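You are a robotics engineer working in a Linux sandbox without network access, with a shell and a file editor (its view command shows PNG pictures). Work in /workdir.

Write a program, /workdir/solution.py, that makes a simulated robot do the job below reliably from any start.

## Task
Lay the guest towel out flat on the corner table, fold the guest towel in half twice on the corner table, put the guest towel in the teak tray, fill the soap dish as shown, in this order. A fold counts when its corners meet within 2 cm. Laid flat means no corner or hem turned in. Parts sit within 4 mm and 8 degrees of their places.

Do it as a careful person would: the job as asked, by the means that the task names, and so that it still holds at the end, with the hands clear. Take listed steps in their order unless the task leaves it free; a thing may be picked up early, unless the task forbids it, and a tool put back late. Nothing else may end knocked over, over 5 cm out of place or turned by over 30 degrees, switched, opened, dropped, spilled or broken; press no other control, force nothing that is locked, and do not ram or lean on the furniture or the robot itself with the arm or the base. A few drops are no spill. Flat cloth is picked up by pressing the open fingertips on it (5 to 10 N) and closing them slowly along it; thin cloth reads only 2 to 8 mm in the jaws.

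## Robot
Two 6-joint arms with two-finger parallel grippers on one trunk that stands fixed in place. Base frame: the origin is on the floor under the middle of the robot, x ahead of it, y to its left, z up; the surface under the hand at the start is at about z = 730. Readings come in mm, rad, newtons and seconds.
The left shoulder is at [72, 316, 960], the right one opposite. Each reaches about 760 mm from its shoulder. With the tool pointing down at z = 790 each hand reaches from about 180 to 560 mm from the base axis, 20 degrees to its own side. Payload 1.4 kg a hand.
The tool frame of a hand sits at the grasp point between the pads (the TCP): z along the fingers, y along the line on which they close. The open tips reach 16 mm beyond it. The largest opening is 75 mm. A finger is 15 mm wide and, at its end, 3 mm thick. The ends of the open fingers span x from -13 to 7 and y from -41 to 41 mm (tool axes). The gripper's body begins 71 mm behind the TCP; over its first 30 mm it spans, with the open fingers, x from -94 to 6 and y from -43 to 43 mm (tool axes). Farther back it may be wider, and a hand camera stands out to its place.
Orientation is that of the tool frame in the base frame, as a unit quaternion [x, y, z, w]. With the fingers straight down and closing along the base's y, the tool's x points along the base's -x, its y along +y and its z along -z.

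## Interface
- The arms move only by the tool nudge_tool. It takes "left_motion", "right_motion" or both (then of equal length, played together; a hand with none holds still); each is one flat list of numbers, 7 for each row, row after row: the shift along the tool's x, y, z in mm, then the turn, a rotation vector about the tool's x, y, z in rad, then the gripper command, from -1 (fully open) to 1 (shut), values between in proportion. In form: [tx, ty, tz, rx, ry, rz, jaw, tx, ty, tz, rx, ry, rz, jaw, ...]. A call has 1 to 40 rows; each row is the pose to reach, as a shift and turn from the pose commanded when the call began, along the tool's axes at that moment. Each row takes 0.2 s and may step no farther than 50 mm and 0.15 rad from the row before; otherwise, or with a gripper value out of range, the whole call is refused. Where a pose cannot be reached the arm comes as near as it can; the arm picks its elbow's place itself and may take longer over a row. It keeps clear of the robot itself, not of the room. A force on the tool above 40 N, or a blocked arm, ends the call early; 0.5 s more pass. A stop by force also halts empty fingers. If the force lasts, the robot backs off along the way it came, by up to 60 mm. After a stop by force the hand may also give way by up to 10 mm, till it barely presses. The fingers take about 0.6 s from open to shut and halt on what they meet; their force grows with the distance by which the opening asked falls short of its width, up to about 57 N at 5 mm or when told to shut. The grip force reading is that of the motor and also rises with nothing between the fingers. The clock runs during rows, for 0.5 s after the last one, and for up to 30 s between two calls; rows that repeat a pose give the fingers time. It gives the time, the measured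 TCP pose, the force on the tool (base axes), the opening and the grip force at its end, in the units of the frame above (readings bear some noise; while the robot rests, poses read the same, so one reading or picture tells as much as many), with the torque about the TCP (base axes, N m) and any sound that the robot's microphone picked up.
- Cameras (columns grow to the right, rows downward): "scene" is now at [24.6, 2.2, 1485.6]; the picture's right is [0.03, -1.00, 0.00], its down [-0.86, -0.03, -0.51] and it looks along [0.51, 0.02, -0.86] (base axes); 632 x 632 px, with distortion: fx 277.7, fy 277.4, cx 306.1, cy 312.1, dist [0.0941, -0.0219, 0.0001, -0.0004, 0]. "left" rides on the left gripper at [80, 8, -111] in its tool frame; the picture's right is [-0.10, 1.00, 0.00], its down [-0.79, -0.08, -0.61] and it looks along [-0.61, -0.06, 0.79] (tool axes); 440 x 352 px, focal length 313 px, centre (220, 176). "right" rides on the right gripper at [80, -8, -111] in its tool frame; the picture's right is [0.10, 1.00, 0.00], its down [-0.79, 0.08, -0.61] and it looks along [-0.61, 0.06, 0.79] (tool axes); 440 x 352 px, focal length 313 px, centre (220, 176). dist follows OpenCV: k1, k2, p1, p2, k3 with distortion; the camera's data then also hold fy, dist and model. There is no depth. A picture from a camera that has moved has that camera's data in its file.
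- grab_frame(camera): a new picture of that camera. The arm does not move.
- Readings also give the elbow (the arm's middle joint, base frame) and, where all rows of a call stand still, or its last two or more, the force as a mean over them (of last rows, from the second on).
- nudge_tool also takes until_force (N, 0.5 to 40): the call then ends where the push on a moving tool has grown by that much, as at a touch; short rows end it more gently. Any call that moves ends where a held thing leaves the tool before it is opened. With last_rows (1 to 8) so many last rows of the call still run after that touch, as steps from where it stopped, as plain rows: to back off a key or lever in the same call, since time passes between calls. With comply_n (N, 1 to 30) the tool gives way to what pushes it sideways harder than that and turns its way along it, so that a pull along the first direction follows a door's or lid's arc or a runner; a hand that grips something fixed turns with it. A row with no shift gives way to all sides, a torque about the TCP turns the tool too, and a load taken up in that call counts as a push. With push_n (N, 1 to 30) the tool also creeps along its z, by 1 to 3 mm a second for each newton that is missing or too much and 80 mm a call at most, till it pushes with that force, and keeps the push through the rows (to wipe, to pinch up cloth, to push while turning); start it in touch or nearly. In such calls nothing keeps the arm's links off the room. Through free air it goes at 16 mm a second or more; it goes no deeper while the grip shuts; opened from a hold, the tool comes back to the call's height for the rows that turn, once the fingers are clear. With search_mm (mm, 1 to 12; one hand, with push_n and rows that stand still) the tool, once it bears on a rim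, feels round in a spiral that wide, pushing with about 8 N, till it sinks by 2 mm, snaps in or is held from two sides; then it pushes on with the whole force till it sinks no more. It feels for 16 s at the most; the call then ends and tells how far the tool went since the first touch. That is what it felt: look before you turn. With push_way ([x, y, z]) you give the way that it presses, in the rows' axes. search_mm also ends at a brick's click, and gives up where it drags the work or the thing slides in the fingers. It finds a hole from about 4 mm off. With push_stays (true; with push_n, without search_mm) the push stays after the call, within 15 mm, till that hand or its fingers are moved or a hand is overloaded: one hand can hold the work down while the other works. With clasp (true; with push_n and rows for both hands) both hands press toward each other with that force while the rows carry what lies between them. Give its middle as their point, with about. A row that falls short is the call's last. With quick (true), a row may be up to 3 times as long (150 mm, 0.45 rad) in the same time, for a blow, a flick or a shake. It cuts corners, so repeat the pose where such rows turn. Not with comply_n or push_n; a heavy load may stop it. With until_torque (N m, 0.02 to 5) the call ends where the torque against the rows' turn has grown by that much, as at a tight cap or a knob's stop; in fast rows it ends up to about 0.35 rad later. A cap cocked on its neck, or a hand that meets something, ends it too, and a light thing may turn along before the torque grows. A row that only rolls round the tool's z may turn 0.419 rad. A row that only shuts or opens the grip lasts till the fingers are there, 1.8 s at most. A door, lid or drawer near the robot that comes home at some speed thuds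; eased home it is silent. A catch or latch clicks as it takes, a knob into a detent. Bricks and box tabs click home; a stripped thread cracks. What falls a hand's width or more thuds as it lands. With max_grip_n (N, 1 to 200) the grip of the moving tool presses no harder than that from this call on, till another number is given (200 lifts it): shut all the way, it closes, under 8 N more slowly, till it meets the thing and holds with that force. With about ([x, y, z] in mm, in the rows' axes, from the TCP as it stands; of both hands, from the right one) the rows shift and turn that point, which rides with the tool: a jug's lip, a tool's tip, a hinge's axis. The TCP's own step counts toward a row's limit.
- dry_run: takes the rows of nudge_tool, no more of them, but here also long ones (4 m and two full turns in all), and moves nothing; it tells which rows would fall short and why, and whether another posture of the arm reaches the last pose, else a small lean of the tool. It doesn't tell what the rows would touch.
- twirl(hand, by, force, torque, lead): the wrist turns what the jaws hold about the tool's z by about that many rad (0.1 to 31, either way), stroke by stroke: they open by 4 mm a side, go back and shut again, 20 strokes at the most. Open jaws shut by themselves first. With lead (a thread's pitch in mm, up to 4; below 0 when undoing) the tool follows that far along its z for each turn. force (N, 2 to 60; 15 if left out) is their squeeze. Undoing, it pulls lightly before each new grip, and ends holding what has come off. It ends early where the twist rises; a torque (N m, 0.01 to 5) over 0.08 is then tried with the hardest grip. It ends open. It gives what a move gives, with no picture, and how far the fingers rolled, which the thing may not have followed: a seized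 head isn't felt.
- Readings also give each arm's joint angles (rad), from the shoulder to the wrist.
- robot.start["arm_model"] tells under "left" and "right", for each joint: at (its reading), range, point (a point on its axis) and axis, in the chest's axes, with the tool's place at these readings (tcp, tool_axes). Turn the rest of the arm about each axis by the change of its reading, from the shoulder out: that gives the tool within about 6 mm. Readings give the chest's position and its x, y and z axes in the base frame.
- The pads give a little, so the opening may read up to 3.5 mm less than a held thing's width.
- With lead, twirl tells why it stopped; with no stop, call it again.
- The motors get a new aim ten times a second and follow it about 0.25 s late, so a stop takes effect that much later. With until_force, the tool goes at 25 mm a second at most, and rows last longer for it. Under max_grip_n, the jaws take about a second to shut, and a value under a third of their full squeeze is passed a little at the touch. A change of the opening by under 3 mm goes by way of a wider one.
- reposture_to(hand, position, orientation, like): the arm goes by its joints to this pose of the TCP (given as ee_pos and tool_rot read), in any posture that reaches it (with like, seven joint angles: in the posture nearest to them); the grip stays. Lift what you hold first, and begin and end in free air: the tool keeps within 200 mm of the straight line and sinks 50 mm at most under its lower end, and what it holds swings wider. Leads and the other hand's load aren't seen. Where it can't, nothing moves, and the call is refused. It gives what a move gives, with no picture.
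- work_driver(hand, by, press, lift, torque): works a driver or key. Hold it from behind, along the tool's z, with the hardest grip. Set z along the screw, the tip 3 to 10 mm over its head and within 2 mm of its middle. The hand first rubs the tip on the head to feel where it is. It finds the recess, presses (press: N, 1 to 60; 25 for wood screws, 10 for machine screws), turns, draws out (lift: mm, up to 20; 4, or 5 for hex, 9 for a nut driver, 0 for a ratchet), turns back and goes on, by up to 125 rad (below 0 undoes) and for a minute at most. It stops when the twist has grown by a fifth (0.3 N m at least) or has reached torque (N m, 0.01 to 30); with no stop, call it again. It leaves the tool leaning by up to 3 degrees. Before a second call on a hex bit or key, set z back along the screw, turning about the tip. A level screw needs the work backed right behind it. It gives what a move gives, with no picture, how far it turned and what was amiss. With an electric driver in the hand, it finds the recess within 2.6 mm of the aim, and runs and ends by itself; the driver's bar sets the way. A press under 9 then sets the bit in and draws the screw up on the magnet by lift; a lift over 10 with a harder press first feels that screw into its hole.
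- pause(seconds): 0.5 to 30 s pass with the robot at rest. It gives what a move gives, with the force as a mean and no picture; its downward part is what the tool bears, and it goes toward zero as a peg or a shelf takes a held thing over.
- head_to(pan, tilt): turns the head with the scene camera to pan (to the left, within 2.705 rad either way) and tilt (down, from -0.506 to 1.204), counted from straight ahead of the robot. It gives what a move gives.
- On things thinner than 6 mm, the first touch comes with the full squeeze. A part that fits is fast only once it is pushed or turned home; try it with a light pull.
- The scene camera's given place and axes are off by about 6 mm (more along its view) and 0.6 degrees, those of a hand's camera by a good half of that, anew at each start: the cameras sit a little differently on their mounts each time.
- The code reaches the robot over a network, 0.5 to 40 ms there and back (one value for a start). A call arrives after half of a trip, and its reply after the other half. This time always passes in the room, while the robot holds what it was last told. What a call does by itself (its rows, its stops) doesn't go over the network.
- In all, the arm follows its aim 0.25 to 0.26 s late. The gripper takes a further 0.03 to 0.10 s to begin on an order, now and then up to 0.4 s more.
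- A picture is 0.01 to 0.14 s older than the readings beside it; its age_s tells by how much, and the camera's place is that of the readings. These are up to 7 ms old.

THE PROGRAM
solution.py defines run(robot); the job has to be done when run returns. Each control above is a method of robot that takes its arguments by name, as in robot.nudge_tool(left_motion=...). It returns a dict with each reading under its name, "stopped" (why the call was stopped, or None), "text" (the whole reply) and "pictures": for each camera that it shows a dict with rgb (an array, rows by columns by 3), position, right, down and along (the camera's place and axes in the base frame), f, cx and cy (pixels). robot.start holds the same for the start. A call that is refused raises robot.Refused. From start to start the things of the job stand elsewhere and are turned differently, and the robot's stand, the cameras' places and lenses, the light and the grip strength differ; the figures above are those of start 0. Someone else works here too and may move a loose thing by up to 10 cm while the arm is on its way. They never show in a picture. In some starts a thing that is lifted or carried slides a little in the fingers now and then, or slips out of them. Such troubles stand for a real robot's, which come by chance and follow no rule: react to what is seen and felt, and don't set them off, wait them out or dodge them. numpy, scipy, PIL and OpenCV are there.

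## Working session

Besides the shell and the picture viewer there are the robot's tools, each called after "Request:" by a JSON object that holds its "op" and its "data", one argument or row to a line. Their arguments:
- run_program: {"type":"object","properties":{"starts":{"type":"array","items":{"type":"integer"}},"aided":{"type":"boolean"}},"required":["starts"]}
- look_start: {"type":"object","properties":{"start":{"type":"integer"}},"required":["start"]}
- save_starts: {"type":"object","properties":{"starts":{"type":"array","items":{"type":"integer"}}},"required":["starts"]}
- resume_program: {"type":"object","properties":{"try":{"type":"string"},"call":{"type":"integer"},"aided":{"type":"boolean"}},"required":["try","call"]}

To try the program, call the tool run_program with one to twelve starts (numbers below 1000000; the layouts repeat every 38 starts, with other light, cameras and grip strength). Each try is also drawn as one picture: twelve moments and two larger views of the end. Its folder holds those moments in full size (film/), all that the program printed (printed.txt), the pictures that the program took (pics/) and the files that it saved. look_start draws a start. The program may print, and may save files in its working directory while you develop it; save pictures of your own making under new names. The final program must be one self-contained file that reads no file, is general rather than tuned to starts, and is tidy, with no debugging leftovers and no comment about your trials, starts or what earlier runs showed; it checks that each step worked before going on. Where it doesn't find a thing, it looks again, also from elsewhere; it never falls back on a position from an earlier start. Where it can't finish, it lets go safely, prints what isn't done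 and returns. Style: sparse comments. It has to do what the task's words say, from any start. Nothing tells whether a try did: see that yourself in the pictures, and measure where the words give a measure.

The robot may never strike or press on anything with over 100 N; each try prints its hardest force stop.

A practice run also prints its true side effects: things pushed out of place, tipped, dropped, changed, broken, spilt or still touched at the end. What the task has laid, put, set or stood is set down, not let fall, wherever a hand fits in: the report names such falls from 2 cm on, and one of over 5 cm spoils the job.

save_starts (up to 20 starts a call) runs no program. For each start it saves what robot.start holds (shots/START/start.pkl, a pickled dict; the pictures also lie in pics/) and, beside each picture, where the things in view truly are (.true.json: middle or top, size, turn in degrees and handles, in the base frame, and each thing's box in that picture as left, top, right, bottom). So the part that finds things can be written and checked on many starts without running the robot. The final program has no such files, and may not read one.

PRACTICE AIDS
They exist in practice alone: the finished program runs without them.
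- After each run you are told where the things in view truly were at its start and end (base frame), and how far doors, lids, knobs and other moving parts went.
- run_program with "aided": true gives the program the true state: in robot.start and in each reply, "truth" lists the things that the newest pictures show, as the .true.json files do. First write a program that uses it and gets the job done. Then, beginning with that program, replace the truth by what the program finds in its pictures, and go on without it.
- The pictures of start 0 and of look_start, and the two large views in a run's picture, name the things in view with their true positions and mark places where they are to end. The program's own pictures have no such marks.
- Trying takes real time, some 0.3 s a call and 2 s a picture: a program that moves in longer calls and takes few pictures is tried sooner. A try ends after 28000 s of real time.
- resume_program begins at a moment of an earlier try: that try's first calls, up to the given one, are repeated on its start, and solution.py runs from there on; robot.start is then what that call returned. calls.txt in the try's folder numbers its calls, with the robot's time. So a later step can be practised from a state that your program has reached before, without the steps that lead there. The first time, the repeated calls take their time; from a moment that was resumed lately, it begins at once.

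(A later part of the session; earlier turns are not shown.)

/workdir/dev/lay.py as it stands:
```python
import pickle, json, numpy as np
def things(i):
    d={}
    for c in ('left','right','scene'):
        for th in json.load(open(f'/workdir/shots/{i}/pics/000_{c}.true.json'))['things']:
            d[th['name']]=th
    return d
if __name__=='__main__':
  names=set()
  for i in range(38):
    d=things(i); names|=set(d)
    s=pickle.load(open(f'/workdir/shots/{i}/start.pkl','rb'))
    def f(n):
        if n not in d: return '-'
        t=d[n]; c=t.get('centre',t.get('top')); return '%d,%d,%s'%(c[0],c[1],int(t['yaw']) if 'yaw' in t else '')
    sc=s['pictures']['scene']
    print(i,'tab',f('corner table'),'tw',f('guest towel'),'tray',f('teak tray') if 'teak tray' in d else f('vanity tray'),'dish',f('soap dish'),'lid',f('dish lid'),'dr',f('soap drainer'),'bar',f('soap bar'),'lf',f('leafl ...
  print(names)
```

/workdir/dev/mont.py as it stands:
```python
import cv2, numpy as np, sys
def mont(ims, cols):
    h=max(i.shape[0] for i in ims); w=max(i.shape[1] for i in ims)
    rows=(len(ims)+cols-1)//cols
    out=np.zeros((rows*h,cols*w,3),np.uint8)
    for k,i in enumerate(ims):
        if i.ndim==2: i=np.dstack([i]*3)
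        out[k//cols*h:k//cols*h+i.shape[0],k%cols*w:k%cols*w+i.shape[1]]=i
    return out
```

```bash
cd /workdir; cat src/b_vision.py src/d_partvision.py; cat dev/tail.py dev/build.sh dev/ed.py dev/fl.sh dev/bt.sh dev/sh.py
```

```text
# ---------------------------------------------------------------- pictures

def sample(image, uv):
    """Interpolates the image at pixel places; zero outside it."""
    flat = np.asarray(uv, np.float32).reshape(-1, 2)
    count = len(flat)
    flat = np.pad(flat, ((0, -count % 512), (0, 0))).reshape(-1, 512, 2)
    values = cv2.remap(image, np.clip(flat, -9, 9999), None, cv2.INTER_LINEAR)
    return values.reshape((-1,) + image.shape[2:])[:count].reshape(np.shape(uv)[:-1] + image.shape[2:])


def ramp(values, zero, one):
    return np.clip((values - zero) / (one - zero), 0, 1).astype(np.float32)


def disc(radius):
    return cv2.getStructuringElement(cv2.MORPH_ELLIPSE, (2 * int(round(radius)) + 1,) * 2)


class View:
    """A picture with its camera, and for each colour how surely a pixel has it."""

    def __init__(self, picture):
        self.rgb = cv2.GaussianBlur(np.asarray(picture["rgb"], np.float32), (0, 0), 0.6)
        self.eye = np.array(picture["position"], float)
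        self.axes = np.array([picture["right"], picture["down"], picture["along"]], float).T
        self.focal = np.array([picture["f"], picture.get("fy", picture["f"])], float)
        self.centre = np.array([picture["cx"], picture["cy"]], float)
        self.lens = np.array(picture.get("dist", np.zeros(5)), float)
        self.colours = self._classify()
        self.clear = np.ones(self.rgb.shape[:2], np.float32)

    def _classify(self):
        red, green, blue = np.moveaxis(np.log(self.rgb + 4), -1, 0)
        warm, cool = red - green, blue - green
        ahead = at_height(product(np.arange(220, 660, 5), np.arange(-500, 600, 5)), TABLE_Z)
        tints = self.read(np.dstack([warm, cool, green]), ahead)
        table = np.array([0.09, -0.39, 5.1])
        tints = tints[(np.abs(tints - table) < [0.14, 0.2, 0.9]).all(1)]
        if len(tints) > 30:
            table = np.median(tints[tints[:, 2] >= np.median(tints[:, 2])], 0)
        warm, cool, light = warm - table[0], cool - table[1], green - table[2]
        lit = ramp(light, -2.7, -2.3)
        self.light = light
        self.tints = {
            "blue": 0.6 * ramp(cool - warm, 0.05, 0.35) + 0.4 * ramp(cool - warm, 0.35, 1.0),
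            "wood": ramp(warm, 0.05, 0.4),
            "pink": ramp(warm + cool, 0.03, 0.25) * ramp(warm, -0.04, 0.02),
        }
        return {
            "teal": ramp(warm, -0.2, -0.42) * ramp(cool + warm, 0.1, -0.1) * lit,
            "blue": ramp(cool + warm, 0.0, 0.15) * ramp(cool - warm, 0.45, 0.62) * lit,
            "wood": ramp(warm, 0.12, 0.26) * ramp(cool, -0.08, -0.22),
            "brass": ramp(warm - cool, -0.1, 0.4),
            "pink": ramp(warm + cool, 0.1, 0.22) * ramp(warm, 0.04, 0.1) * ramp(light, -1.1, -0.8),
            "beige": ramp(np.abs(warm), 0.16, 0.08) * ramp(np.abs(warm + cool), 0.22, 0.1) * ramp(light, -0.8, -0.3),
        }

    def pixels(self, points):
        seen = (np.asarray(points, float) - self.eye) @ self.axes
        x, y = np.moveaxis(seen[..., :2] / np.maximum(seen[..., 2:], 1), -1, 0)
        k1, k2, p1, p2, k3 = self.lens
        r2 = np.minimum(x * x + y * y, 3.5)
        gain = 1 + r2 * (k1 + r2 * (k2 + r2 * k3))
        bent = [x * gain + 2 * p1 * x * y + p2 * (r2 + 2 * x * x), y * gain + p1 * (r2 + 2 * y * y) + 2 * p2 * x * y]
        return np.stack(bent, -1) * self.focal + self.centre

    def read(self, image, points):
        return sample(image, self.pixels(points))

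    def chart(self, image, grid, z):
        """The image as seen from straight above, true to scale at height z."""
        return self.read(image, at_height(grid.points, z))

    def cover(self, points):
        """Marks the pixels that the hull of these points covers."""
        seen = (points - self.eye) @ self.axes
        flat = np.float32(seen[:, :2] / np.maximum(seen[:, 2:], 1))
        hull = points[cv2.convexHull(flat, returnPoints=False)[:, 0]]
        border = self.pixels(np.linspace(hull, np.roll(hull, -1, 0), 12, axis=1).reshape(-1, 3))
        mask = np.zeros(self.rgb.shape[:2], np.float32)
        return cv2.fillPoly(mask, [np.round(16 * np.clip(border, -2000, 2000)).astype(np.int32)], 1, shift=4)


def box_points(rect, height):
    return np.vstack([at_height(rect.corners(), TABLE_Z), at_height(rect.corners(), TABLE_Z + height)])


def plate_cover(view):
    plate = product([-60, PLATE_FRONT + 10], [-PLATE_SIDE - 10, PLATE_SIDE + 10])
    return view.cover(at_height(plate, PLATE_Z))


def find_table(view):
    """The table top, by the drop in brightness across its four edges."""
    shown = 1 - plate_cover(view)
    layers = np.dstack([view.light, view.colours["beige"], shown])

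    def drop(inner, outer):
        fall = np.clip(inner[..., 0] - outer[..., 0], -0.1, 0.4)
        return fall * (0.3 + inner[..., 1]) * (inner[..., 2] * outer[..., 2] > 0.99)

    step, found = 6.0, []
    depth, length = (np.array(TABLE_SIZE) / step).astype(int)
    for yaw in np.radians(np.arange(-60, 61, 1.5)):
        grid = Grid(Rect(500 * way(yaw), yaw, (1200, 2400)), step)
        chart, total = view.chart(layers, grid, TABLE_Z), 0
        for axis, half, extent in ((1, depth // 2, (1, length)), (0, length // 2, (depth, 1))):
            for sign in (1, -1):
                edge = drop(np.roll(chart, 2 * sign, axis), np.roll(chart, -sign, axis))
                total = total + np.roll(cv2.blur(edge, extent), -sign * half, axis)
        total += 0.5 * cv2.blur(chart[..., 1], (depth, length))
        fits = grid.rect.grown(-np.array(TABLE_SIZE) / 2).distance(grid.points) < -20
        found.append(grid.peak(total * fits) + (yaw,))
    _, centre, yaw = max(found, key=lambda item: item[0])

    def score(guess):
        rect = Rect(guess, guess[2], TABLE_SIZE)
        rings = [[rect.grown(sign * margin).outline(60) for margin in (4, 8, 14)] for sign in (-1, 1)]
        return drop(*view.read(layers, at_height(rings, TABLE_Z))).mean()

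    best, value = climb(score, [*centre, yaw], [8, 8, 0.02])
    return Rect(best, best[2], TABLE_SIZE) if value > 0.05 else None


def card_points(foot, yaw, spots):
    """Places on the leaflet's face, given as (to the left, up) from the middle of its foot."""
    left, up = np.moveaxis(np.asarray(spots, float), -1, 0)
    xy = np.multiply.outer(left, across(way(yaw))) + np.multiply.outer(up * CARD_SLOPE, way(yaw))
    return at_height(np.asarray(foot)[..., None, :2] + xy, TABLE_Z + up)


def find_card(view, table):
    """The leaflet's foot line, by the pattern of its pictures."""
    patch = product([-24, 0, 24], [-14, 0, 14])
    blue = np.vstack([patch + spot for spot in ((115, 195), (125, 82), (-5, 75), (-165, 72), (-110, 72))])
    wood = patch * 0.6 + (-22, 208)
    blank = np.vstack([product([58, -66, -205], [50, 75, 100]), product(np.linspace(-190, 190, 12), [12, 135])])
    inks = cv2.GaussianBlur(np.dstack([view.colours["blue"], view.colours["wood"]]), (0, 0), 1.5)

    def score(foot, yaw):
        ink = [view.read(inks, card_points(foot, yaw, spots)) for spots in (blue, wood, blank)]
        return ink[0][..., 0].mean(-1) + 0.3 * ink[1][..., 1].mean(-1) - ink[2].sum(-1).mean(-1)

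    feet = table.world(product(np.arange(-20, 220, 8), np.arange(-360, 480, 8)))
    trials = [(score(feet, yaw), yaw) for yaw in table.yaw + np.arange(-0.3, 0.31, 0.1)]
    values, yaw = max(trials, key=lambda trial: trial[0].max())
    best, value = climb(lambda guess: score(guess, guess[2]), [*feet[values.argmax()], yaw], [4, 4, 0.04])
    return Rect(best, best[2], (0, CARD_WIDTH)) if value > 0.25 else None


def find_box(view, evidence, table, name):
    """Where the thing's outline in the picture holds the most evidence."""
    size, grid = SIZES[name], Grid(table.grown(30), 5.0)
    chart, found, knob = view.chart(evidence, grid, TABLE_Z + size[2] / 2), [], 0
    if name == "lid":
        brass = view.chart(view.colours["brass"], grid, TABLE_Z + KNOB_HEIGHT)
        blue = view.chart(np.maximum(evidence, 0), grid, TABLE_Z + size[2])
        knob = cv2.blur(brass, (3, 3)) * ramp(cv2.blur(blue, (11, 11)), 0.4, 0.65)
    stamp = Grid(Rect((0, 0), table.yaw, [10 * np.ceil(norm(size[:2]) / 10)] * 2), grid.step)
    for yaw in np.radians(np.arange(0, 180, 10)):
        kernel = ramp(Rect((0, 0), yaw, size).distance(stamp.points), 5, 0)
        found.append(grid.peak(cv2.filter2D(chart, -1, kernel / kernel.sum()) + knob) + (yaw,))
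    share, centre, yaw = max(found, key=lambda item: item[0])

    grid = Grid(Rect(centre, 0, [1.8 * size[0]] * 2), size[0] / 130)
    chart = view.chart(evidence, grid, TABLE_Z)

    def score(guess):
        rays = box_points(Rect(guess, guess[2], size), size[2]) - view.eye
        shadow = (view.eye + rays * (TABLE_Z - view.eye[2]) / rays[:, 2:])[:, :2]
        hull = cv2.convexHull(np.round(16 * grid.cells(shadow)).astype(np.int32))
        return (cv2.fillConvexPoly(np.zeros_like(chart), hull, 1, shift=4) * chart).sum()

    best, _ = climb(score, [*centre, yaw], [4, 4, 0.08])
    return Rect(best, best[2], size), share


def find_things(view, table, card, stacked=()):
    """The tray and the soap set; the parts named in stacked lie in the dish already."""
    face = product([-CARD_WIDTH / 2, CARD_WIDTH / 2], [25, CARD_HEIGHT])
    free = view.cover(box_points(table, 30)) * (1 - view.cover(card_points(card.centre, card.yaw, face)))
    free *= 1 - plate_cover(view)
    things = {}
    for name in COLOURS:
        if name not in stacked:
            shade = view.colours[COLOURS[name]]
            for part in ("drainer", "bar") * (name == "dish"):
                shade = np.maximum(shade, view.colours[COLOURS[part]] * (1 if part in stacked else 0.4))
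            rect, share = find_box(view, shade * free - view.colours["beige"], table, name)
            if share > 0.2:
                things[name] = rect
                free *= 1 - view.cover(box_points(rect.grown(3), SIZES[name][2]))
    return things


# ---------------------------------------------------------------- seeing with the hand cameras

FINGER_OUTLINE = np.array([(-25, 0.7, -25), (-5.5, 0.7, 16), (5.2, 0.7, 16), (5.2, 3.2, 16), (3.7, 8, -12), (3.5, 21, -40)])
BAR_ROUNDING = 5.0
MATTNESS = {"blue": 0.2, "wood": 0.5, "pink": 1.0}


def colour_of(name):
    return COLOURS[name.split()[-1]]


def place_of(rect):
    return make_pose(rect.centre, TABLE_Z, rect.yaw)


def on_fingers(points, hand, gap):
    """Places in the room of points given on one finger, for both fingers."""
    return hand[:3] + (np.add(points, [0, gap / 2, 0]) * [[[1, 1, 1]], [[1, -1, 1]]]) @ frame(hand).T


class HandView(View):
    """A hand camera's picture, put right by what is known of the hand's tilt and the camera's mount."""

    def __init__(self, picture, hand, as_read, gap, mount):
        turn = frame(hand) @ frame(as_read).T
        axes = {key: turn @ picture[key] for key in ("right", "down", "along")}
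        eye = hand[:3] + turn @ (picture["position"] - hand[:3]) + mount @ list(axes.values())
        super().__init__({**picture, **axes, "position": eye})
        self.hand, self.gap = hand, gap
        tip, root = FINGER_OUTLINE[:5], [*FINGER_OUTLINE[[0, 4]], (4, 33, -62), (-70, 0, -62), (4, 0, -75)]
        palm = on_fingers(product([-94, 6], [-90, 90], [-68, -90]), hand, 0)[0]
        for hull in (*on_fingers(tip, hand, gap), *on_fingers(root, hand, gap), palm):
            self.hide(hull)

    def hide(self, hull):
        self.clear *= 1 - cv2.dilate(self.cover(hull), disc(4))


def find_mount(views):
    """The shift of a hand camera, along its own axes, that puts the fingers where it sees them."""
    outline = np.linspace(FINGER_OUTLINE[:-1], FINGER_OUTLINE[1:], 9, axis=1)[:, 1:-1].reshape(-1, 3)
    inward = np.repeat([(0, 1, 0), (0, 1, 0), (-0.8, 0, -0.6), (0, -1, 0), (0, -1, 0)], 7, 0)

    def score(shifts, depth):
        total = 0
        for view in views:
            shift = (np.asarray(shifts) @ view.axes.T)[..., None, None, :]
            inner, outer = (view.read(view.rgb, on_fingers(outline + sign * depth * inward, view.hand, view.gap) - shift)
                            for sign in (1, -1))
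            total = total + np.tanh((outer.max(-1) - inner.max(-1)) / 150).mean((-1, -2))
        return total

    trials = product(*[np.arange(-8, 9, 1.0)] * 2, np.arange(-12, 13, 4.0))
    return climb(lambda shift: score(shift, 0.5), trials[score(trials, 1.2).argmax()], [0.5, 0.5, 2])[0]


def edge_points(name, places, eye, count):
    """Points along a part's edges, their inward ways and their weights; a place is the pose of its foot."""
    places, radius, mattness = np.asarray(places), BAR_ROUNDING * name.endswith("bar"), MATTNESS[colour_of(name)]
    half = np.array(SIZES[name]) / 2 - radius
    face, level, along = product(range(4), [1, -1], np.linspace(-0.9, 0.9, count)).T
    outward, axes = way(face * np.pi / 2), np.swapaxes(frame(places) @ DOWN, -1, -2)
    local = at_height((outward + across(outward) * along[:, None]) * half[:2], radius + half[2] * (1 + level))
    points = places[..., None, :3] + local @ axes
    facing = ramp(((eye - points) * (at_height(outward, 0.0) @ axes)).sum(-1), 0, 4)
    normal = unit(np.cross(at_height(across(outward), 0.0) @ axes, eye - points))
    weights = np.where(level > 0, 1 - facing * mattness, facing * mattness)
    return points + normal * radius, -normal, weights


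def step_across(view, image, points, inward):
    """The change of an image across edge points, and whether those are in clear sight."""
    clear = view.read(view.clear, points + inward) * view.read(view.clear, points - inward) > 0.99
    return view.read(image, points + inward) - view.read(image, points - inward), clear


def edge_score(view, name, places, depth, count):
    points, inward, weights = edge_points(name, places, view.eye, count)
    inward *= depth * max(SIZES[name][0] / 150, 1)
    tint, clear = step_across(view, view.tints[colour_of(name)], points, inward)
    contrast = ramp(norm(step_across(view, view.rgb, points, inward)[0]), 5, 45)
    return ((tint + contrast * ramp(tint, 0, 0.1)) * weights * clear).sum(-1) / (2 * (weights * clear).sum(-1) + 0.6 * count)


def snap_to_edges(view, name, place, guess, doubt):
    pixel = norm(place[:3] - view.eye) / view.focal[0]
    tint, plain = view.tints[colour_of(name)], view.rgb / 255
    for image, reach in ((tint, 7), (tint, 4), (plain, 2), (plain, 2)):
        points, inward, weights = edge_points(name, place, view.eye, 20)
        depths = pixel * np.linspace(-reach, reach, 41)[:, None]
        step, clear = step_across(view, image, points + depths[..., None] * inward, pixel * inward)
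        step = ndimage.gaussian_filter1d(step if image is tint else norm(step), 10 / reach, axis=0, mode="nearest")
        best = step.argmax(0)
        weights = weights * clear.all(0) * (best % 40 > 0) * ramp(step.max(0), 0.03, 0.15)
        edges = points + depths[best] * inward

        def misses(trial):
            moved, normal, _ = edge_points(name, trial, view.eye, 20)
            miss = ((moved - edges) * normal).sum(1) / (0.2 * reach * pixel)
            return np.append(weights * np.sign(miss) * np.sqrt(np.log1p(miss ** 2)), (trial - guess) / doubt)

        place = least_squares(misses, place, x_scale=[1, 1, 1, 0.02, 0.02, 0.02], ftol=1e-4).x
    return place


def fit_part(view, name, guess, doubt):
    """The place where the part's edges show best, and how well (up to one); doubt is in (xy, z, yaw, lean)."""
    def span(limit, step):
        return np.arange(-(limit // step), limit // step + 1) * step

    def best_near(place, offsets, turns, depth):
        trials = place + product(offsets, offsets, [0], turns, [0], [0])
        return trials[edge_score(view, name, trials, depth, 5).argmax()]

    rough = best_near(guess, span(doubt[0], 3), span(doubt[2], 0.06), 4)
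    sight = view.eye - rough[:3] - UP * SIZES[name][2]
    starts = [best_near(shifted(rough, rise * sight[:2] / sight[2], rise), span(min(doubt[0], 12), 1.5),
                        span(min(doubt[2], 0.065), 0.03), 2) for rise in span(doubt[1], 10)]
    places = [snap_to_edges(view, name, start, guess, np.repeat(doubt, [2, 1, 1, 2])) for start in starts + [guess]]
    fits = edge_score(view, name, places, 1.0, 12)
    return places[fits.argmax()], fits.max()




# ================================================================ development only
import pickle as _pk, time as _tm, traceback as _tb
np.set_printoptions(precision=1, suppress=True, linewidth=200)
_G = {'truth': {}, 'n': 0, 'calls': 0, 't': 0}
def _w(*a):
    with open('log.txt', 'a') as f: print(*[round(float(x), 2) if isinstance(x, (float, np.floating)) else x for x in a], file=f)
def note(*a): _w('#', *a)
def tw():
    t = _G['truth'].get('guest towel')
    return t and np.array(t['own_corners'])
def peek(name, cams=('scene',)):
    if not _G['aided']: return
    for c in cams: _G['robot'].grab_frame(camera=c, _name=name)
def keep(name, **state):
    for v in state.values(): pass
    _w('@ keep', name, 'call', _G['calls'])
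    _pk.dump((_G['calls'], _freeze(state)), open('keep_%s%d.pkl' % (name, _G['calls']), 'wb'))
def _freeze(o):
    if isinstance(o, _Proxy): return ('__robot',)
    if isinstance(o, View): return None
    if isinstance(o, dict): return {k: _freeze(v) for k, v in o.items()}
    if isinstance(o, (list, tuple)): return type(o)(_freeze(v) for v in o)
    if hasattr(o, '__dict__') and type(o).__name__ in globals(): return ('__obj', type(o).__name__, id(o), _freeze(o.__dict__))
    return o
def _thaw(o, seen):
    if isinstance(o, tuple) and len(o) and isinstance(o[0], str) and o[0] == '__robot': return _G['robot']
    if isinstance(o, tuple) and len(o) and isinstance(o[0], str) and o[0] == '__obj':
        if o[2] not in seen:
            seen[o[2]] = object.__new__(globals()[o[1]]); seen[o[2]].__dict__.update(_thaw(o[3], seen))
        return seen[o[2]]
    if isinstance(o, dict): return {k: _thaw(v, seen) for k, v in o.items()}
    if isinstance(o, (list, tuple)): return type(o)(_thaw(v, seen) for v in o)
    return o
def restore():
    S = [(n, _thaw(s, {})) for n, s in map(_pk.loads, KEPT)]
    _G['calls'], s = min(S, key=lambda o: abs([v for v in o[1].values() if hasattr(v, 'arms')][0].arms.reading['time_s'] - _G['robot'].start['time_s'])); return s
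class _Proxy:
    def __init__(s, r): s._r = r; s.start = r.start; s.Refused = r.Refused; s._see(r.start)
    def _see(s, r): _G['truth'].update({t['name']: t for t in r.get('truth') or []})
    def __getattr__(s, name):
        def call(_name='', **kw):
            t0 = _tm.time(); r = getattr(s._r, name)(**kw); s._see(r); _G['calls'] += 1
            if name == 'grab_frame':
                _G['n'] += 1; c = kw['camera']; fn = 'p%03d_%s%s' % (_G['n'], c[0], _name and '_' + _name)
                p = dict(r['pictures'][c]); p['rgb'] = cv2.imencode('.png', p['rgb'])[1]
                _pk.dump((p, r.get('truth'), _G.get('last')), open(fn + '.pkl', 'wb'))
                t = [t for t in r.get('truth') or [] if t['name'] == 'guest towel']
                _w('%d pic' % _G['calls'], fn, *([str(np.array(t[0]['own_corners']).astype(int).tolist()).replace(' ', ''), t[0]['lies_open'], t[0]['top_z']] if t and c == 'scene' else []))
            else:
                _G['last'] = {k: v for k, v in r.items() if k not in ('pictures', 'text', 'truth')}; _G['t'] = r['time_s']
                o = ['%d t%.0f' % (_G['calls'], r['time_s']), '' if name == 'nudge_tool' else name]
                for h in SIDES:
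                    if h + '_motion' in kw or kw.get('hand') == h:
                        p = pose_of(h, r[h + '_ee_pos'], Rotation.from_quat(r[h + '_tool_rot']).as_matrix())
                        o += [h[0], 'n%d' % (len(kw.get(h + '_motion', [])) // 7), p[:3], np.degrees(p[3:]).round().astype(int), 'F', np.round(r[h + '_ft_force']).astype(int), 'g', r[h + '_finger_gap']]
                odd = [l for l in r['text'].split('\n') if not l.startswith(('time_s', 'left_', 'right_', 'chest', 'head', 'left joints allow', 'right joints allow', 'hardest', 'stops so'))]
                _w(*o, *(['!!', r['stopped'], odd] if odd or r['stopped'] else []))
            return r
        return call
_main = globals().get('experiment') or run
def run(robot):
    _G['aided'] = 'truth' in robot.start; _G['robot'] = _Proxy(robot); t0 = _tm.time()
    try: _main(_G['robot'])
    except Exception:
        _w(_tb.format_exc()); print(_tb.format_exc().split("\n")[-2][-90:])
    print('calls', _G['calls'], 'sim', _G['t'], 'real', int(_tm.time() - t0))
def pairs(t=''):
    K = tw()
    if K is not None: note('PAIRS', t, '3-0', K[3]-K[0], '2-1', K[2]-K[1], '1-0', K[1]-K[0], 'max', int(norm(K[:,None]-K).max()))
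def pp(t, look=1):
    if not _G['aided']: return
    if look: peek(t)
    K=tw(); print(t,*['%d%d%s'%(i,j,str((K[i]-K[j]).astype(int).tolist()).replace(' ','')) for i,j in ((1,0),(2,3),(3,0),(2,1)) if norm(K[i]-K[j])<130])
NM={'drainer':'soap drainer','bar':'soap bar','lid':'dish lid','dish':'soap dish'}
def rel(n):
    if not _G['aided']: return ''
    a,d=_G['truth'][NM[n]],_G['truth']['soap dish']
    return '%d,%d z%d y%d t%d'%(a['centre'][0]-d['centre'][0],a['centre'][1]-d['centre'][1],a['foot_top_z'][0]-730,wrap(a['yaw']-d['yaw'],180),a['tilt'])
#!/bin/bash
# build.sh [experiment.py|-] [kept.pkl ...]
cd /workdir
x=$1; shift
{ cat src/[a-z]_*.py; [ -n "$x" ] && [ "$x" != - ] && cat dev/$x; [ -n "$1" ] && python3 -c "import sys;print('KEPT=%r'%[open(p,'rb').read() for p in sys.argv[1:]])" "$@"; cat dev/tail.py; } > solution.py
python3 -m py_compile solution.py && echo built
def edit(f,*pairs):
    f='/workdir/src/'+f+'.py'; s=open(f).read()
    for a,b in zip(pairs[::2],pairs[1::2]):
        if isinstance(a,tuple):
            i=s.index(a[0]); j=s.index(a[1],i) if a[1] else len(s); s=s[:i]+b+s[j:]
        else:
            assert a in s,(f,a); s=s.replace(a,b)
    open(f,'w').write(s)
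#!/bin/bash
grep -E '^# (pinch|outline|TROUBLE)|!! stop| pic p[0-9]+_s' /workdir/runs/$1/log.txt | sed -E 's/^[0-9]+ t([0-9]+).*!! stopped in (row.{30}).*/t\1 STOP \2/; s/ fit.*//; s/\]\] .*/]]/; s/\.[0-9]+([] ]|$)/\1/g; s/\.([] ])/\1/g; s/ +/ /g; s/\[ /[/g; s/^[0-9]+ pic p0?//; s/\],\[/ /g; s/[][]//g; s/_s//; s/^# //; s/TROUBLE the towel/!/' | awk '{k=$2$3$4$5; if(k!=p && k!=q) print; q=p; p=k}' | sed -n "$2p"
#!/bin/bash
# bt.sh run pattern before after max
grep -m${5:-9} -B$3 -A$4 -- "$2" /workdir/runs/$1/log.txt | sed -E 's/\.[0-9]+([] ])/\1/g; s/\.([] ])/\1/g; s/ +/ /g; s/\[ /[/g; s/hand out of reach, approached as far as the arm can//g; s/; the commanded.*//; s/\],\[/ /g' | cut -c1-${6:-190}
# sh.py cols run:pattern[:mode] ...   mode: t(top) T(top fine) r(raw) h(raw half) c(scene crop)
exec(open('/workdir/dev/load.py').read())
ims=[]
def zoom(f):
    p=pic(f)[0]; v=View(p); ys,xs=np.nonzero(cv2.erode(v.colours['teal'],disc(1))>0.5); h=int(max(np.ptp(xs)*.4,np.ptp(ys)*.5))+14; x,y=(xs.min()+xs.max())//2,(ys.min()+ys.max())//2
    return cv2.resize(bgr(p['rgb'][max(y-h,0):y+h,max(x-h*5//4,0):x+h*5//4]),(264,211),interpolation=cv2.INTER_CUBIC)
for a in sys.argv[2:]:
    run,pat,mode=(a.split(':')+['t'])[:3]
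    for f in sorted(set(f for q in pat.split(',') for f in pics(run,q))):
        p=pic(f)[0]; m=mode if 'dist' in p or mode in 'rh' else 'h' if mode=='z' else 'r'
        im={'t':lambda:topim(p),'T':lambda:topim(p,size=(600,400),step=1.4),'s':lambda:topim(p,size=(760,520),step=3),'r':lambda:bgr(p['rgb']),'h':lambda:cv2.resize(bgr(p['rgb']),None,fx=.6,fy=.6,interpolation=cv2.INTER_AREA),'z':lambda:zoom(f),'c':lambda:bgr(p['rgb'][130:430,120:500])}[m]()
        ims.append(label(im,f.split('start')[1][:-4]))
save(ims,int(sys.argv[1]))
```

```bash
cd /workdir; ls runs | tail -30 | tr '\n' ' '; ls runs/057*; ls dev; grep -l "def fold_lengthwise" -r runs/05[5-9]* runs/06* dev 2>/dev/null | head -20
```

```text
049_start8 050_start17 051_start26 052_start25 053_start26 054_start26 055_start26 056_start26 057_start26 058_start25 059_start26 060_start26 061_start26 062_start26 063_start25 064_start16 064_start18 064_start25 065_start16 065_start18 065_start19 065_start21 065_start25 065_start31 066_start12 066_start23 066_start25 066_start26 066_start30 066_start4 calls.txt
film
film.png
keep_done.pkl
log.txt
p001_s.pkl
p002_l.pkl
p003_r.pkl
p004_l_press.pkl
p005_r_press.pkl
p006_s_up.pkl
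p007_s.pkl
p008_s_down.pkl
p009_l_down.pkl
p010_r_down.pkl
p011_l_free.pkl
p012_r_free.pkl
p013_s.pkl
p014_s.pkl
p015_r.pkl
p016_r_press.pkl
p017_s_up.pkl
p018_r_up.pkl
p019_s_trail.pkl
p020_s.pkl
p021_s_down.pkl
p022_r_down.pkl
p023_r_free.pkl
p024_s_q.pkl
pics
printed.txt
solution.py
base0.py
bt.sh
build.sh
col.py
dishfits.pkl
e1.py
e2.py
e3.py
e4.py
e5.py
e6.py
e7.py
ed.py
feas.py
fit0.py
fl.sh
flats.pkl
kin0.py
lamp.py
lay.py
lg.sh
load.py
mk2.py
mont.py
old2_g_towel.py
old2_h_fold.py
old3_h_fold.py
old_c_motion.py
old_d_clothvision.py
old_g_towel.py
old_h_fold.py
pairs.py
sh.py
show.py
slim.py
t30.py
t31.py
t32.py
t33.py
t34.py
t35.py
t36.py
t37.py
t38.py
t_corner.py
t_guard.py
t_guard2.py
t_guard3.py
t_guard4.py
t_pair.py
t_pair2.py
t_pair3.py
t_pair4.py
t_part.py
t_site.py
t_survey.py
tail.py
tc.pkl
tops.py
vb.sh
x1.py
x10.py
x11.py
x12.py
x13.py
x14.py
x15.py
x16.py
x17.py
x18.py
x19.py
x2.py
x20.py
x21.py
x22.py
x23.py
x24.py
x25.py
x26.py
x27.py
x3.py
x4.py
x5.py
x6.py
x7.py
x8.py
x9.py
z.py
runs/061_start26/solution.py
runs/062_start26/solution.py
runs/063_start25/solution.py
runs/064_start16/solution.py
runs/064_start18/solution.py
runs/064_start25/solution.py
runs/065_start16/solution.py
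runs/065_start18/solution.py
runs/065_start19/solution.py
runs/065_start21/solution.py
runs/065_start25/solution.py
runs/065_start31/solution.py
runs/066_start12/solution.py
runs/066_start23/solution.py
runs/066_start25/solution.py
runs/066_start26/solution.py
runs/066_start30/solution.py
runs/066_start4/solution.py
dev/old_g_towel.py
```

```bash
cd /workdir; awk '/^def experiment/,/^KEPT|development only/' runs/057_start26/solution.py | cut -c1-220 | head -60; cat runs/057_start26/log.txt | sed -E 's/\.[0-9]+([] ])/\1/g; s/ +/ /g' | cut -c1-200 | sed -n '14,40p'
```

```text
def experiment(robot):
    w=restore()['w']; box,_=w.outline(); flat=box.size[1]>400
    fold(w,edge_of(Rect(box.centre,box.yaw,(300,500 if flat else min(box.size[1],250))),-1),300,2-flat)
    w.outline(); pp('done',0); keep('done',w=w)
    if flat: strip_fold(w)
KEPT=[b'\x80\x04\x95\xe8%\x00\x00\x00\x00\x00\x00K\x8f}\x94\x8c\x01w\x94(\x8c\x05__obj\x94\x8c\x06Folder\x94\x8a\x06\x90\xf8DI\xfc~}\x94(\x8c\x05bench\x94(h\x02\x8c\x05Bench\x94\x8a\x06\xd0\xf9DI\xfc~}\x94(\x8c\x05robot\
100 pic p005_r_press
101 t181 l n6 [300 109 751] [-91 3 -1] F [0 1 7] g 3 r n6 [ 298 -320 747] [-91 -3 0] F [0 0 4] g 3.9
102 t182 l n2 [297 112 777] [-91 2 -1] F [ 0 -1 -2] g 3 r n2 [ 294 -318 773] [-91 -4 1] F [ 1 0 -2] g 3.9
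103 t183 l n3 [324 112 834] [-91 2 -1] F [ 0 -1 -2] g 3 r n3 [ 329 -326 831] [-91 -4 1] F [ 2 -2 -2] g 3.9
104 t186 l n12 [ 256 111 1013] [-91 7 -2] F [0 0 0] g 3 r n12 [ 258 -326 1011] [-91 7 0] F [ 0 2 -1] g 3.9
105 pic p006_s_up [[252,143,983],[250,-353,984],[273,-353,746],[280,140,741]] 0 1012.0
106 t190 l n16 [448 107 849] [-91 3 -1] F [-1 0 1] g 3 r n16 [ 456 -331. 845] [-91 -3 0] F [-1 0 1] g 3.9
107 pic p007_s [[442,136,817],[446,-355,817],[280,-352,734],[279,139,733]] 0 845.0
# hem [-10 6] 0 [array(1., dtype=float32), array(1., dtype=float32)]
# lower [ 0 -2. ] 77
# lower [3 8] 62
108 t193 l n9 [326 103 792] [-91 3 -1] F [ 2 -1 1] g 3 r n9 [ 335 -325 793] [-91 -4 0] F [ 2 0 -1] g 3.9
109 t194 l n4 [303 103 763] [-91 3 -2] F [1 0 0] g 3 r n4 [ 314. -325 761] [-91 -3 0] F [0 0 1] g 3.9
110 t195 l n1 [302 104 762] [-91 3 -1] F [1 1 0] g 3 r n1 [ 308 -326 757] [-91 -4 0] F [-1 0 2] g 3.9
111 pic p008_s_down [[298,139,737],[295,-350,739],[272,-352,734],[275,142,733]] 0 757.0
112 pic p009_l_down
113 pic p010_r_down
114 t203 l n10 [298 106 757] [-91 3 -1] F [-1 2 2] g 52 r n10 [ 305 -326 752. ] [-91 -4 0] F [1 0 0] g 52.0
115 t204 l n2 [299 107 784] [-91 3 -1] F [ 2 -3 -4] g 52 r n2 [ 303 -326 780] [-91 -4 0] F [ 0 1 -2] g 52.2
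116 pic p011_l_free
117 pic p012_r_free
118 t205 l n1 [300 105 792] [-91 2 -1] F [-1 0 -2] g 52 r n1 [ 308 -327 791] [-91 -4 0] F [ 4 -2 -3] g 52.2
119 t206 l n2 [301 153 844] [-91 2 -1] F [ 0 -1 -2] g 52 r n2 [ 307 -376 842] [-91 -4 1] F [ 1 0 -2] g 52.2
120 t212 l n26 [ 333 485 1208] [34 72 50] F [0 0 0] g 52 r n26 [ 382 -369 1208] [-12 80 -18] F [-1 0 -1] g 52.2
121 pic p013_s [[280,142,739],[278,-349,741],[271,-353,734],[274,142,733]] 0 748.0
# outline [ 357 -104] -1 [160. 496] dent 12.18
@ keep done call 121
```

```bash
cd /workdir; awk '/def fold_lengthwise/,/def near_corner/' runs/063_start25/solution.py | tail -16; grep -n "def fold_first\|def fold_long\|def fold1\|def .*fold" runs/057_start26/solution.py
```

```text
        """Lifts the near edge, trails the far half out under it, and sets the corners on the lower ones."""
        box, _ = self.outline()
        edge = edge_of(Rect(box.centre, box.yaw, (TOWEL_WIDTH, TOWEL_LENGTH)), -1)
        poses = self.take_edge(edge)
        self.follow([poses(edge.moved(ahead), height) for ahead, height in ((-35, 85), (-25, 195), (30, 265))], speed=25, rest=3)
        self.follow([poses(edge.moved(ahead), height) for ahead, height in ((-60, 210), (-145, 140), (-158, 95))], rest=1)
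        view = self.bench.look()
        hem = fit_hem(view, edge, CLOTH_Z)
        lower = {side: sure_corner(view, corner_at(hem, -SIGNS[side]), 9).tip + 5 * hem.axes[0] for side in SIDES}
        note('hem', edge.local(hem.centre), np.degrees(hem.yaw - edge.yaw), lower)  #D
        down = poses(hem, 6 + LAYER, lower)
        self.follow([poses(hem.moved(ahead), height) for ahead, height in ((-100, 95), (-55, 72), (-22, 42))] + [down], rest=1)
        self.arms.settle(down, 2, 2)
        self.release({side: np.zeros(2) for side in SIDES})

    def near_corner(self, view, end, layers):
1254:def fold(towel, edge, length, layers):
1283:def strip_fold(w):
```

```bash
cd /workdir; sed -n 1254,1282p runs/057_start26/solution.py | cut -c1-240; awk '/    def release/,/    def draw_tail/' runs/057_start26/solution.py; grep -A12 "^# hem" runs/066_start30/log.txt | sed -E 's/\.[0-9]+([] ])/\1/g; s/ +/ /g' | cut -c1-200;  grep -A14 "^# hem" runs/063_start25/log.txt | sed -E 's/\.[0-9]+([] ])/\1/g; s/ +/ /g' | cut -c1-200
```

```text
def fold(towel, edge, length, layers):
    """Lifts one end, trails the other half out under it, and sets the corners on the lower ones."""
    hold = Hold(towel, edge, layers)
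    hold.take()
    upper = length / 2 + np.mean([spot[0] for spot in hold.spots.values()])
    hanging = length / 2 + upper - hold.opening / 2
    hold.follow([(edge.moved(-0.15 * hanging), 0.35 * hanging)], speed=25)
    for _ in range(3):
        hold.follow([(edge.moved(-0.1 * hanging), 0.8 * hanging), (edge.moved(30), hanging + 22)], speed=25, rest=3)
        pp('up')  #D
        stops = [(0.25 * hanging, 0.87 * hanging), (0.6 * hanging, 0.58 * hanging), (0.65 * hanging, 0.8 * upper)]
        hold.follow([(edge.moved(-back), height) for back, height in stops], speed=20, rest=1)
        towel.check_hold(SIDES)
        view = towel.bench.look()
        pp('trail', 0)  #D
        hem = fit_hem(view, edge, hold.z)
        shown = [view.read(cloth_evidence(view), at_height(hem.world((-12, flank * (hem.size[1] / 2 - 14))), hold.z)) for flank in (1, -1)]
        note('hem', edge.local(hem.centre), np.degrees(hem.yaw - edge.yaw), shown)  #D
        if min(shown) > -0.4:
            break
    for side, flank in hold.flanks.items():
        lower = fit_corner(view, corner_at(hem, flank), 9, hold.z)
        note('lower', lower.tip - corner_at(hem, flank).tip, int(100 * lower.fit))  #D
        hold.offsets[side] += at_height((lower.tip - corner_at(hem, flank).tip) * (lower.fit > 0.5), layers * LAYER)
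    hold.follow([(hem.moved(-back * upper), share * upper + 8) for back, share in ((0.85, 0.7), (0.45, 0.5), (0.2, 0.25))], speed=20)
    hold.set_down(hem)


Folder=Towel
    def release(self, strokes, opening=PINCH_OPENING):
        """Undoes the pinches: the fingertips spread the cloth as they open, and stroke it out."""
        arms = self.arms
        down = {side: arms.deeper(side, 7 + 3 * arms.give(side)) for side in strokes}
        arms.move({side: [down[side], np.append(shifted(down[side], stroke / 2, 2), opening), shifted(down[side], stroke, 4)]
                   for side, stroke in strokes.items()}, speed=10, rest=1)
        arms.move({side: shifted(arms.pose(side), z=30) for side in strokes}, speed=20)

    def draw_tail(self, side):
# hem [-17. 9] 1 {'left': array([291.9, 140]), 'right': array([ 309.8, -353])}
246 t438 l n12 [332 105 780] [-88 1 2] F [0 0 0] g 4 r n12 [ 354 -339 777] [-88 3 0] F [0 0 1] g 3.7
247 t438 l n1 [330 106. 777] [-88 1 2] F [0 0 0] g 4 r n1 [ 346 -343. 773] [-88 1 0] F [-2 1 2] g 3.7
248 pic p064_l_down
249 pic p065_r_down
250 t441 l n6 [328 108. 776] [-88 1 2] F [0 0 0] g 75 r n6 [ 342 -343. 772] [-88 0 0] F [0 0 0] g 74.8
251 pic p066_l_open
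252 pic p067_r_open
253 t447 l n27 [ 331 486 1207] [34 69 50] F [1 0 0] g 75 r n27 [ 381 -365 1209] [-12 86 -17] F [0 0 0] g 74.8
254 pic p068_s [[325,132,739],[337,-354,739],[320,-359,733],[303,133,735]] 0 766.0
# outline [ 374 -106] 1 [146 501] dent 12.14
@ keep strip call 254
255 t452 r n18 [ 340 -329 786] [2 2 5] F [-1 0 2] g 56.8
# hem [-9 1] 0 {'left': array([303.1, 252]), 'right': array([ 296.6, -248])}
118 t205 l n12 [332 225 766] [-91 3 3] F [2 0 3] g 3 r n12 [ 316 -222 760] [90 0 0] F [1 0 1] g 4.1
119 t206 l n1 [325 229 764] [-91 3 4] F [-1 0 3] g 3 r n1 [ 314 -222 758] [89 -1 0] F [-1 0 2] g 4.1
120 t207 l n1 [324 229 763. ] [-91 2 3] F [-2 0 5] g 3 r n1 [ 314 -223 758] [89 -1 0] F [1 0 1] g 4.1
121 t210 l n9 [314 231 758] [-90 0 4] F [0 0 5] g 51 r n9 [ 310 -225 754] [89 -1 -1] F [1 0 1] g 51.9
122 t211 l n2 [312 233. 786] [-91 0 4] F [ 0 0 -2] g 51 r n2 [ 309 -225 782] [89 -1 -1] F [ 0 0 -1] g 51.9
123 t217 l n27 [ 333 487 1206] [34 69 52] F [ 0 -1 -1] g 51 r n27 [ 390 -299 1208. ] [ 0 85 0] F [0 1 0] g 51.9
124 pic p008_s [[344,245,739],[285,-242,743],[285,-245,733],[309,250,736]] 0 757.0
# outline [374 1] -2 [156 505] dent 22.11
@ keep strip call 124
125 pic p009_s [[344,245,739],[285,-242,743],[285,-245,733],[309,250,736]] 0 757.0
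# outline [374 1] -2 [156 504] dent 21.8
126 t222 r n18 [ 318 -225. 785] [-2 0 4] F [-1 0 0] g 56.8
127 pic p010_r
# end [-7. 3.] 0.61
```

```bash
cd /workdir; awk '/    def set_down/,/^def /' runs/057_start26/solution.py | cut -c1-200 | head -14; awk '/    def pose_for|    def poses|    def pose\(self, side, edge/,/    def follow/' runs/057_start26/solution.py | cut -c1-200 | head -14
```

```text
    def set_down(self, edge):
        self.arms.settle(self.follow([(edge, 6)], speed=15, rest=1), 2, 2)
        self.towel.check_hold(SIDES)
        pp('down'); peek('down', SIDES)  #D
        self.towel.release({side: np.zeros(2) for side in SIDES}, self.opening)
        peek('free', SIDES)  #D
        self.follow([(edge, 39)], speed=20)
        self.arms.move(self.poses(edge, 90, self.arms.aim, apart=50))


def fold(towel, edge, length, layers):
    def poses(self, edge, height, last=None, apart=0):
        tips = {side: at_height(edge.world(self.spots[side]), self.z + height) + self.offsets[side] for side in SIDES}
        for side, tip in tips.items():
            tip[1] += apart * SIGNS[side]
        return self.arms.pair(tips, {side: edge.yaw + self.turns[side] for side in SIDES}, height < 40, last)[0]

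    def follow(self, stops, **options):
```

```bash
cd /workdir; cat dev/t38.py dev/load.py; grep -h "^# stretch" runs/06*/log.txt runs/04[5-9]*/log.txt | awk '{printf "%d/%d ", $3,$4}'; echo; cat dev/x26.py
```

```text
exec(open('load.py').read())
F=[]
for d in sorted(glob.glob('../runs/066_*')+glob.glob('../runs/049_*')):
    L=[l for l in open(d+'/log.txt') if re.search(r'pic p\d+_s|^# pinch',l)]; o=[]
    for i,l in enumerate(L):
        if 'diag' in l and i+5<len(L) and 'laid' in L[i+4]:
            p,t,_=pic(d+'/'+L[i+1].split()[2]+'.pkl'); K=np.array(t['guest towel']['own_corners'])
            o.append('%s%+.2f>%s'%(L[i+2].split()[2][0],stripe_slant(View(p),Rect(K.mean(0),0,(300,500))),L[i+5].split()[-2]))
    print(d[-11:],*o)
    last=None
    for l in L:
        w=l.split()
        if w[1]=='pic' and w[2].endswith('_s') and len(w)>4 and float(w[-2])>.9 and w[3]!=last and float(w[-1])<790: last=w[3]; F.append(d+'/'+w[2]+'.pkl')
pickle.dump(F,open('flats.pkl','wb'))
for f in F:
    p,t,_=pic(f); v=View(p); t=t['guest towel']; K=np.array(t['own_corners']); O=towel_outline(v,Rect(K.mean(0),0,(400,700))); box=bounding_rect(O,0)
    S=np.array([(1,1),(1,-1),(-1,-1),(-1,1)]); T=O[(box.local(O)@S.T).argmax(0)]; K=K[norm(T[:,None]-K[:,:2]).argmin(1)]
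    W=np.array([fit_corner(v,Corner(q,box.yaw+angle_of(s)),15).tip for q,s in zip(T,S)])
    sd=lambda Q:(np.array([500,300,500,300])-norm(Q[:,:2]-np.roll(Q[:,:2],-1,0))).round().astype(int)
    if sd(K).max()<45: print(f.split('start')[1][:-6],t['lies_open'],int(t['top_z']-730),*[re.sub(' +',' ',str(x)) for x in (sd(K),sd(W),(((W-T)@box.axes.T*S).sum(1)/1.41).round().astype(int))],int(cv2.contourArea(np.float32(O))/1500),int(norm(box.outline(20)[:,None]-O).min(1).max()))
import glob, pickle, time, sys
for _f in sorted(glob.glob('/workdir/src/[a-z]_*.py')): exec(compile(open(_f).read(),_f,'exec'))
from mont import mont
from lay import things as true_things
np.set_printoptions(precision=1,suppress=True,linewidth=170)
NAMES={'tray':'teak tray','dish':'soap dish','lid':'dish lid','drainer':'soap drainer','bar':'soap bar'}
def poly(im,uv,c=(0,0,255),closed=True): cv2.polylines(im,[np.round(np.asarray(uv)*16).astype(np.int32)],closed,c,1,cv2.LINE_AA,4)
def label(im,t): cv2.putText(im,str(t),(3,14),0,0.5,(0,0,255),1); return im
def bgr(a): return np.ascontiguousarray(np.clip(a,0,255)[...,::-1].astype(np.uint8))
def save(ims,c): cv2.imwrite('/workdir/v/s.png',mont(ims,c))
def pic(path):
    p,t,l=pickle.load(open(path,'rb')); p['rgb']=cv2.imdecode(p['rgb'],-1); return p,{x['name']:x for x in t or []},l
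def pics(run,pat): return sorted(glob.glob('/workdir/runs/%s/p*%s*.pkl'%(run if '_' in run else run+'_*',pat)))
def topim(p,c=None,size=(760,520),step=2,z=733):
    v=View(p)
    if c is None:
        g=Grid(Rect((480,-100),0,(700,1400)),5); m=v.chart(v.colours['teal'],g,z)>.5; c=g.points[m].mean(0) if m.any() else (450,0)
    g=Grid(Rect(c,-np.pi/2,size),step); return bgr(v.chart(np.float32(p['rgb']),g,z))[::-1].copy()
def handview(p,l,s='left',mount=np.zeros(3),tilt=(0,0)):
    r=pose_of(s,l[s+'_ee_pos'],Rotation.from_quat(l[s+'_tool_rot']).as_matrix()); o=way(bearing(s,r))
    return HandView(p,r+np.r_[0,0,0,0,o*tilt[0]+across(o)*tilt[1]],r,l[s+'_finger_gap'],np.array(mount))
def f1(a): return '['+' '.join('%.1f'%x for x in a)+']'
def drawpart(im,v,name,place):
    P,_,W=edge_points(name,place,v.eye,12)
    for u in v.pixels(P[W>0.1]): cv2.circle(im,tuple(np.round(u*16).astype(int)),5,(0,0,255),-1,cv2.LINE_AA,4)
    return im
def retilt(v,t):
    h=v.hand+np.r_[0,0,0,0,t]; R=frame(h)@frame(v.hand).T; v.eye=h[:3]+R@(v.eye-h[:3]); v.axes=R@v.axes; v.hand=h
480/475 505/497 530/519 555/537 400/397 425/422 450/443 475/451 480/475 505/498 530/520 555/538 400/398 425/419 450/433 480/430 480/470 505/487 400/400 425/422 450/436 480/479 505/498 530/520 555/538 400/399 425/422 450/440 475/447 480/478 505/499 530/521 555/541 400/398 425/418 450/430 480/471 505/487 400/399 425/416 450/429 480/478 505/500 530/523 555/542 400/397 425/421 450/436 480/478 505/495 530/514 400/400 425/423 450/433 480/476 505/499 530/521 555/541 400/399 425/412 480/477 505/501 530/525 555/544 580/563 400/399 425/421 450/432 480/478 505/501 530/525 555/545 580/563 400/399 425/421 450/436 480/474 505/496 530/519 555/537 400/399 425/422 450/435 480/477 505/498 530/521 555/538 480/472 505/485 480/477 505/500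 530/520 555/541 400/401 425/421 450/430 480/477 505/500 530/523 555/544 580/565 480/477 505/500 530/520 555/539 400/402 425/419 450/431 480/477 505/497 530/521 555/544 580/561 400/402 425/424 450/446 475/456 480/477 505/494 530/514 400/399 425/422 450/438 480/478 505/502 530/525 555/547 580/564 400/401 425/422 450/434 480/473 505/498 530/520 555/540 400/398 425/417 450/426 480/477 505/498 530/520 555/539 400/399 425/423 450/438 480/476 505/497 530/520 555/539 400/399 425/421 450/438 480/465 400/397 425/415 450/423 480/475 505/491 400/398 425/415 450/427 480/478 505/499 530/518 400/398 425/420 450/434 480/476 505/500 530/525 555/542 400/396 425/414 450/425 480/477 505/497 530/522 555/540 400/399 425/422 450/446 475/459 
def experiment(robot):
    w=restore()['w']; w.__class__=Folder; box,_=w.outline()
    if box.size[0]>250: w.fold_lengthwise(); w.outline(); pp('strip',0); keep('strip',w=w)
    if box.size[1]>400: w.fold_across(); w.outline(); pp('q'); keep('q',w=w)
    w.put_in_tray(); w.arms.park(); pp('t')
```

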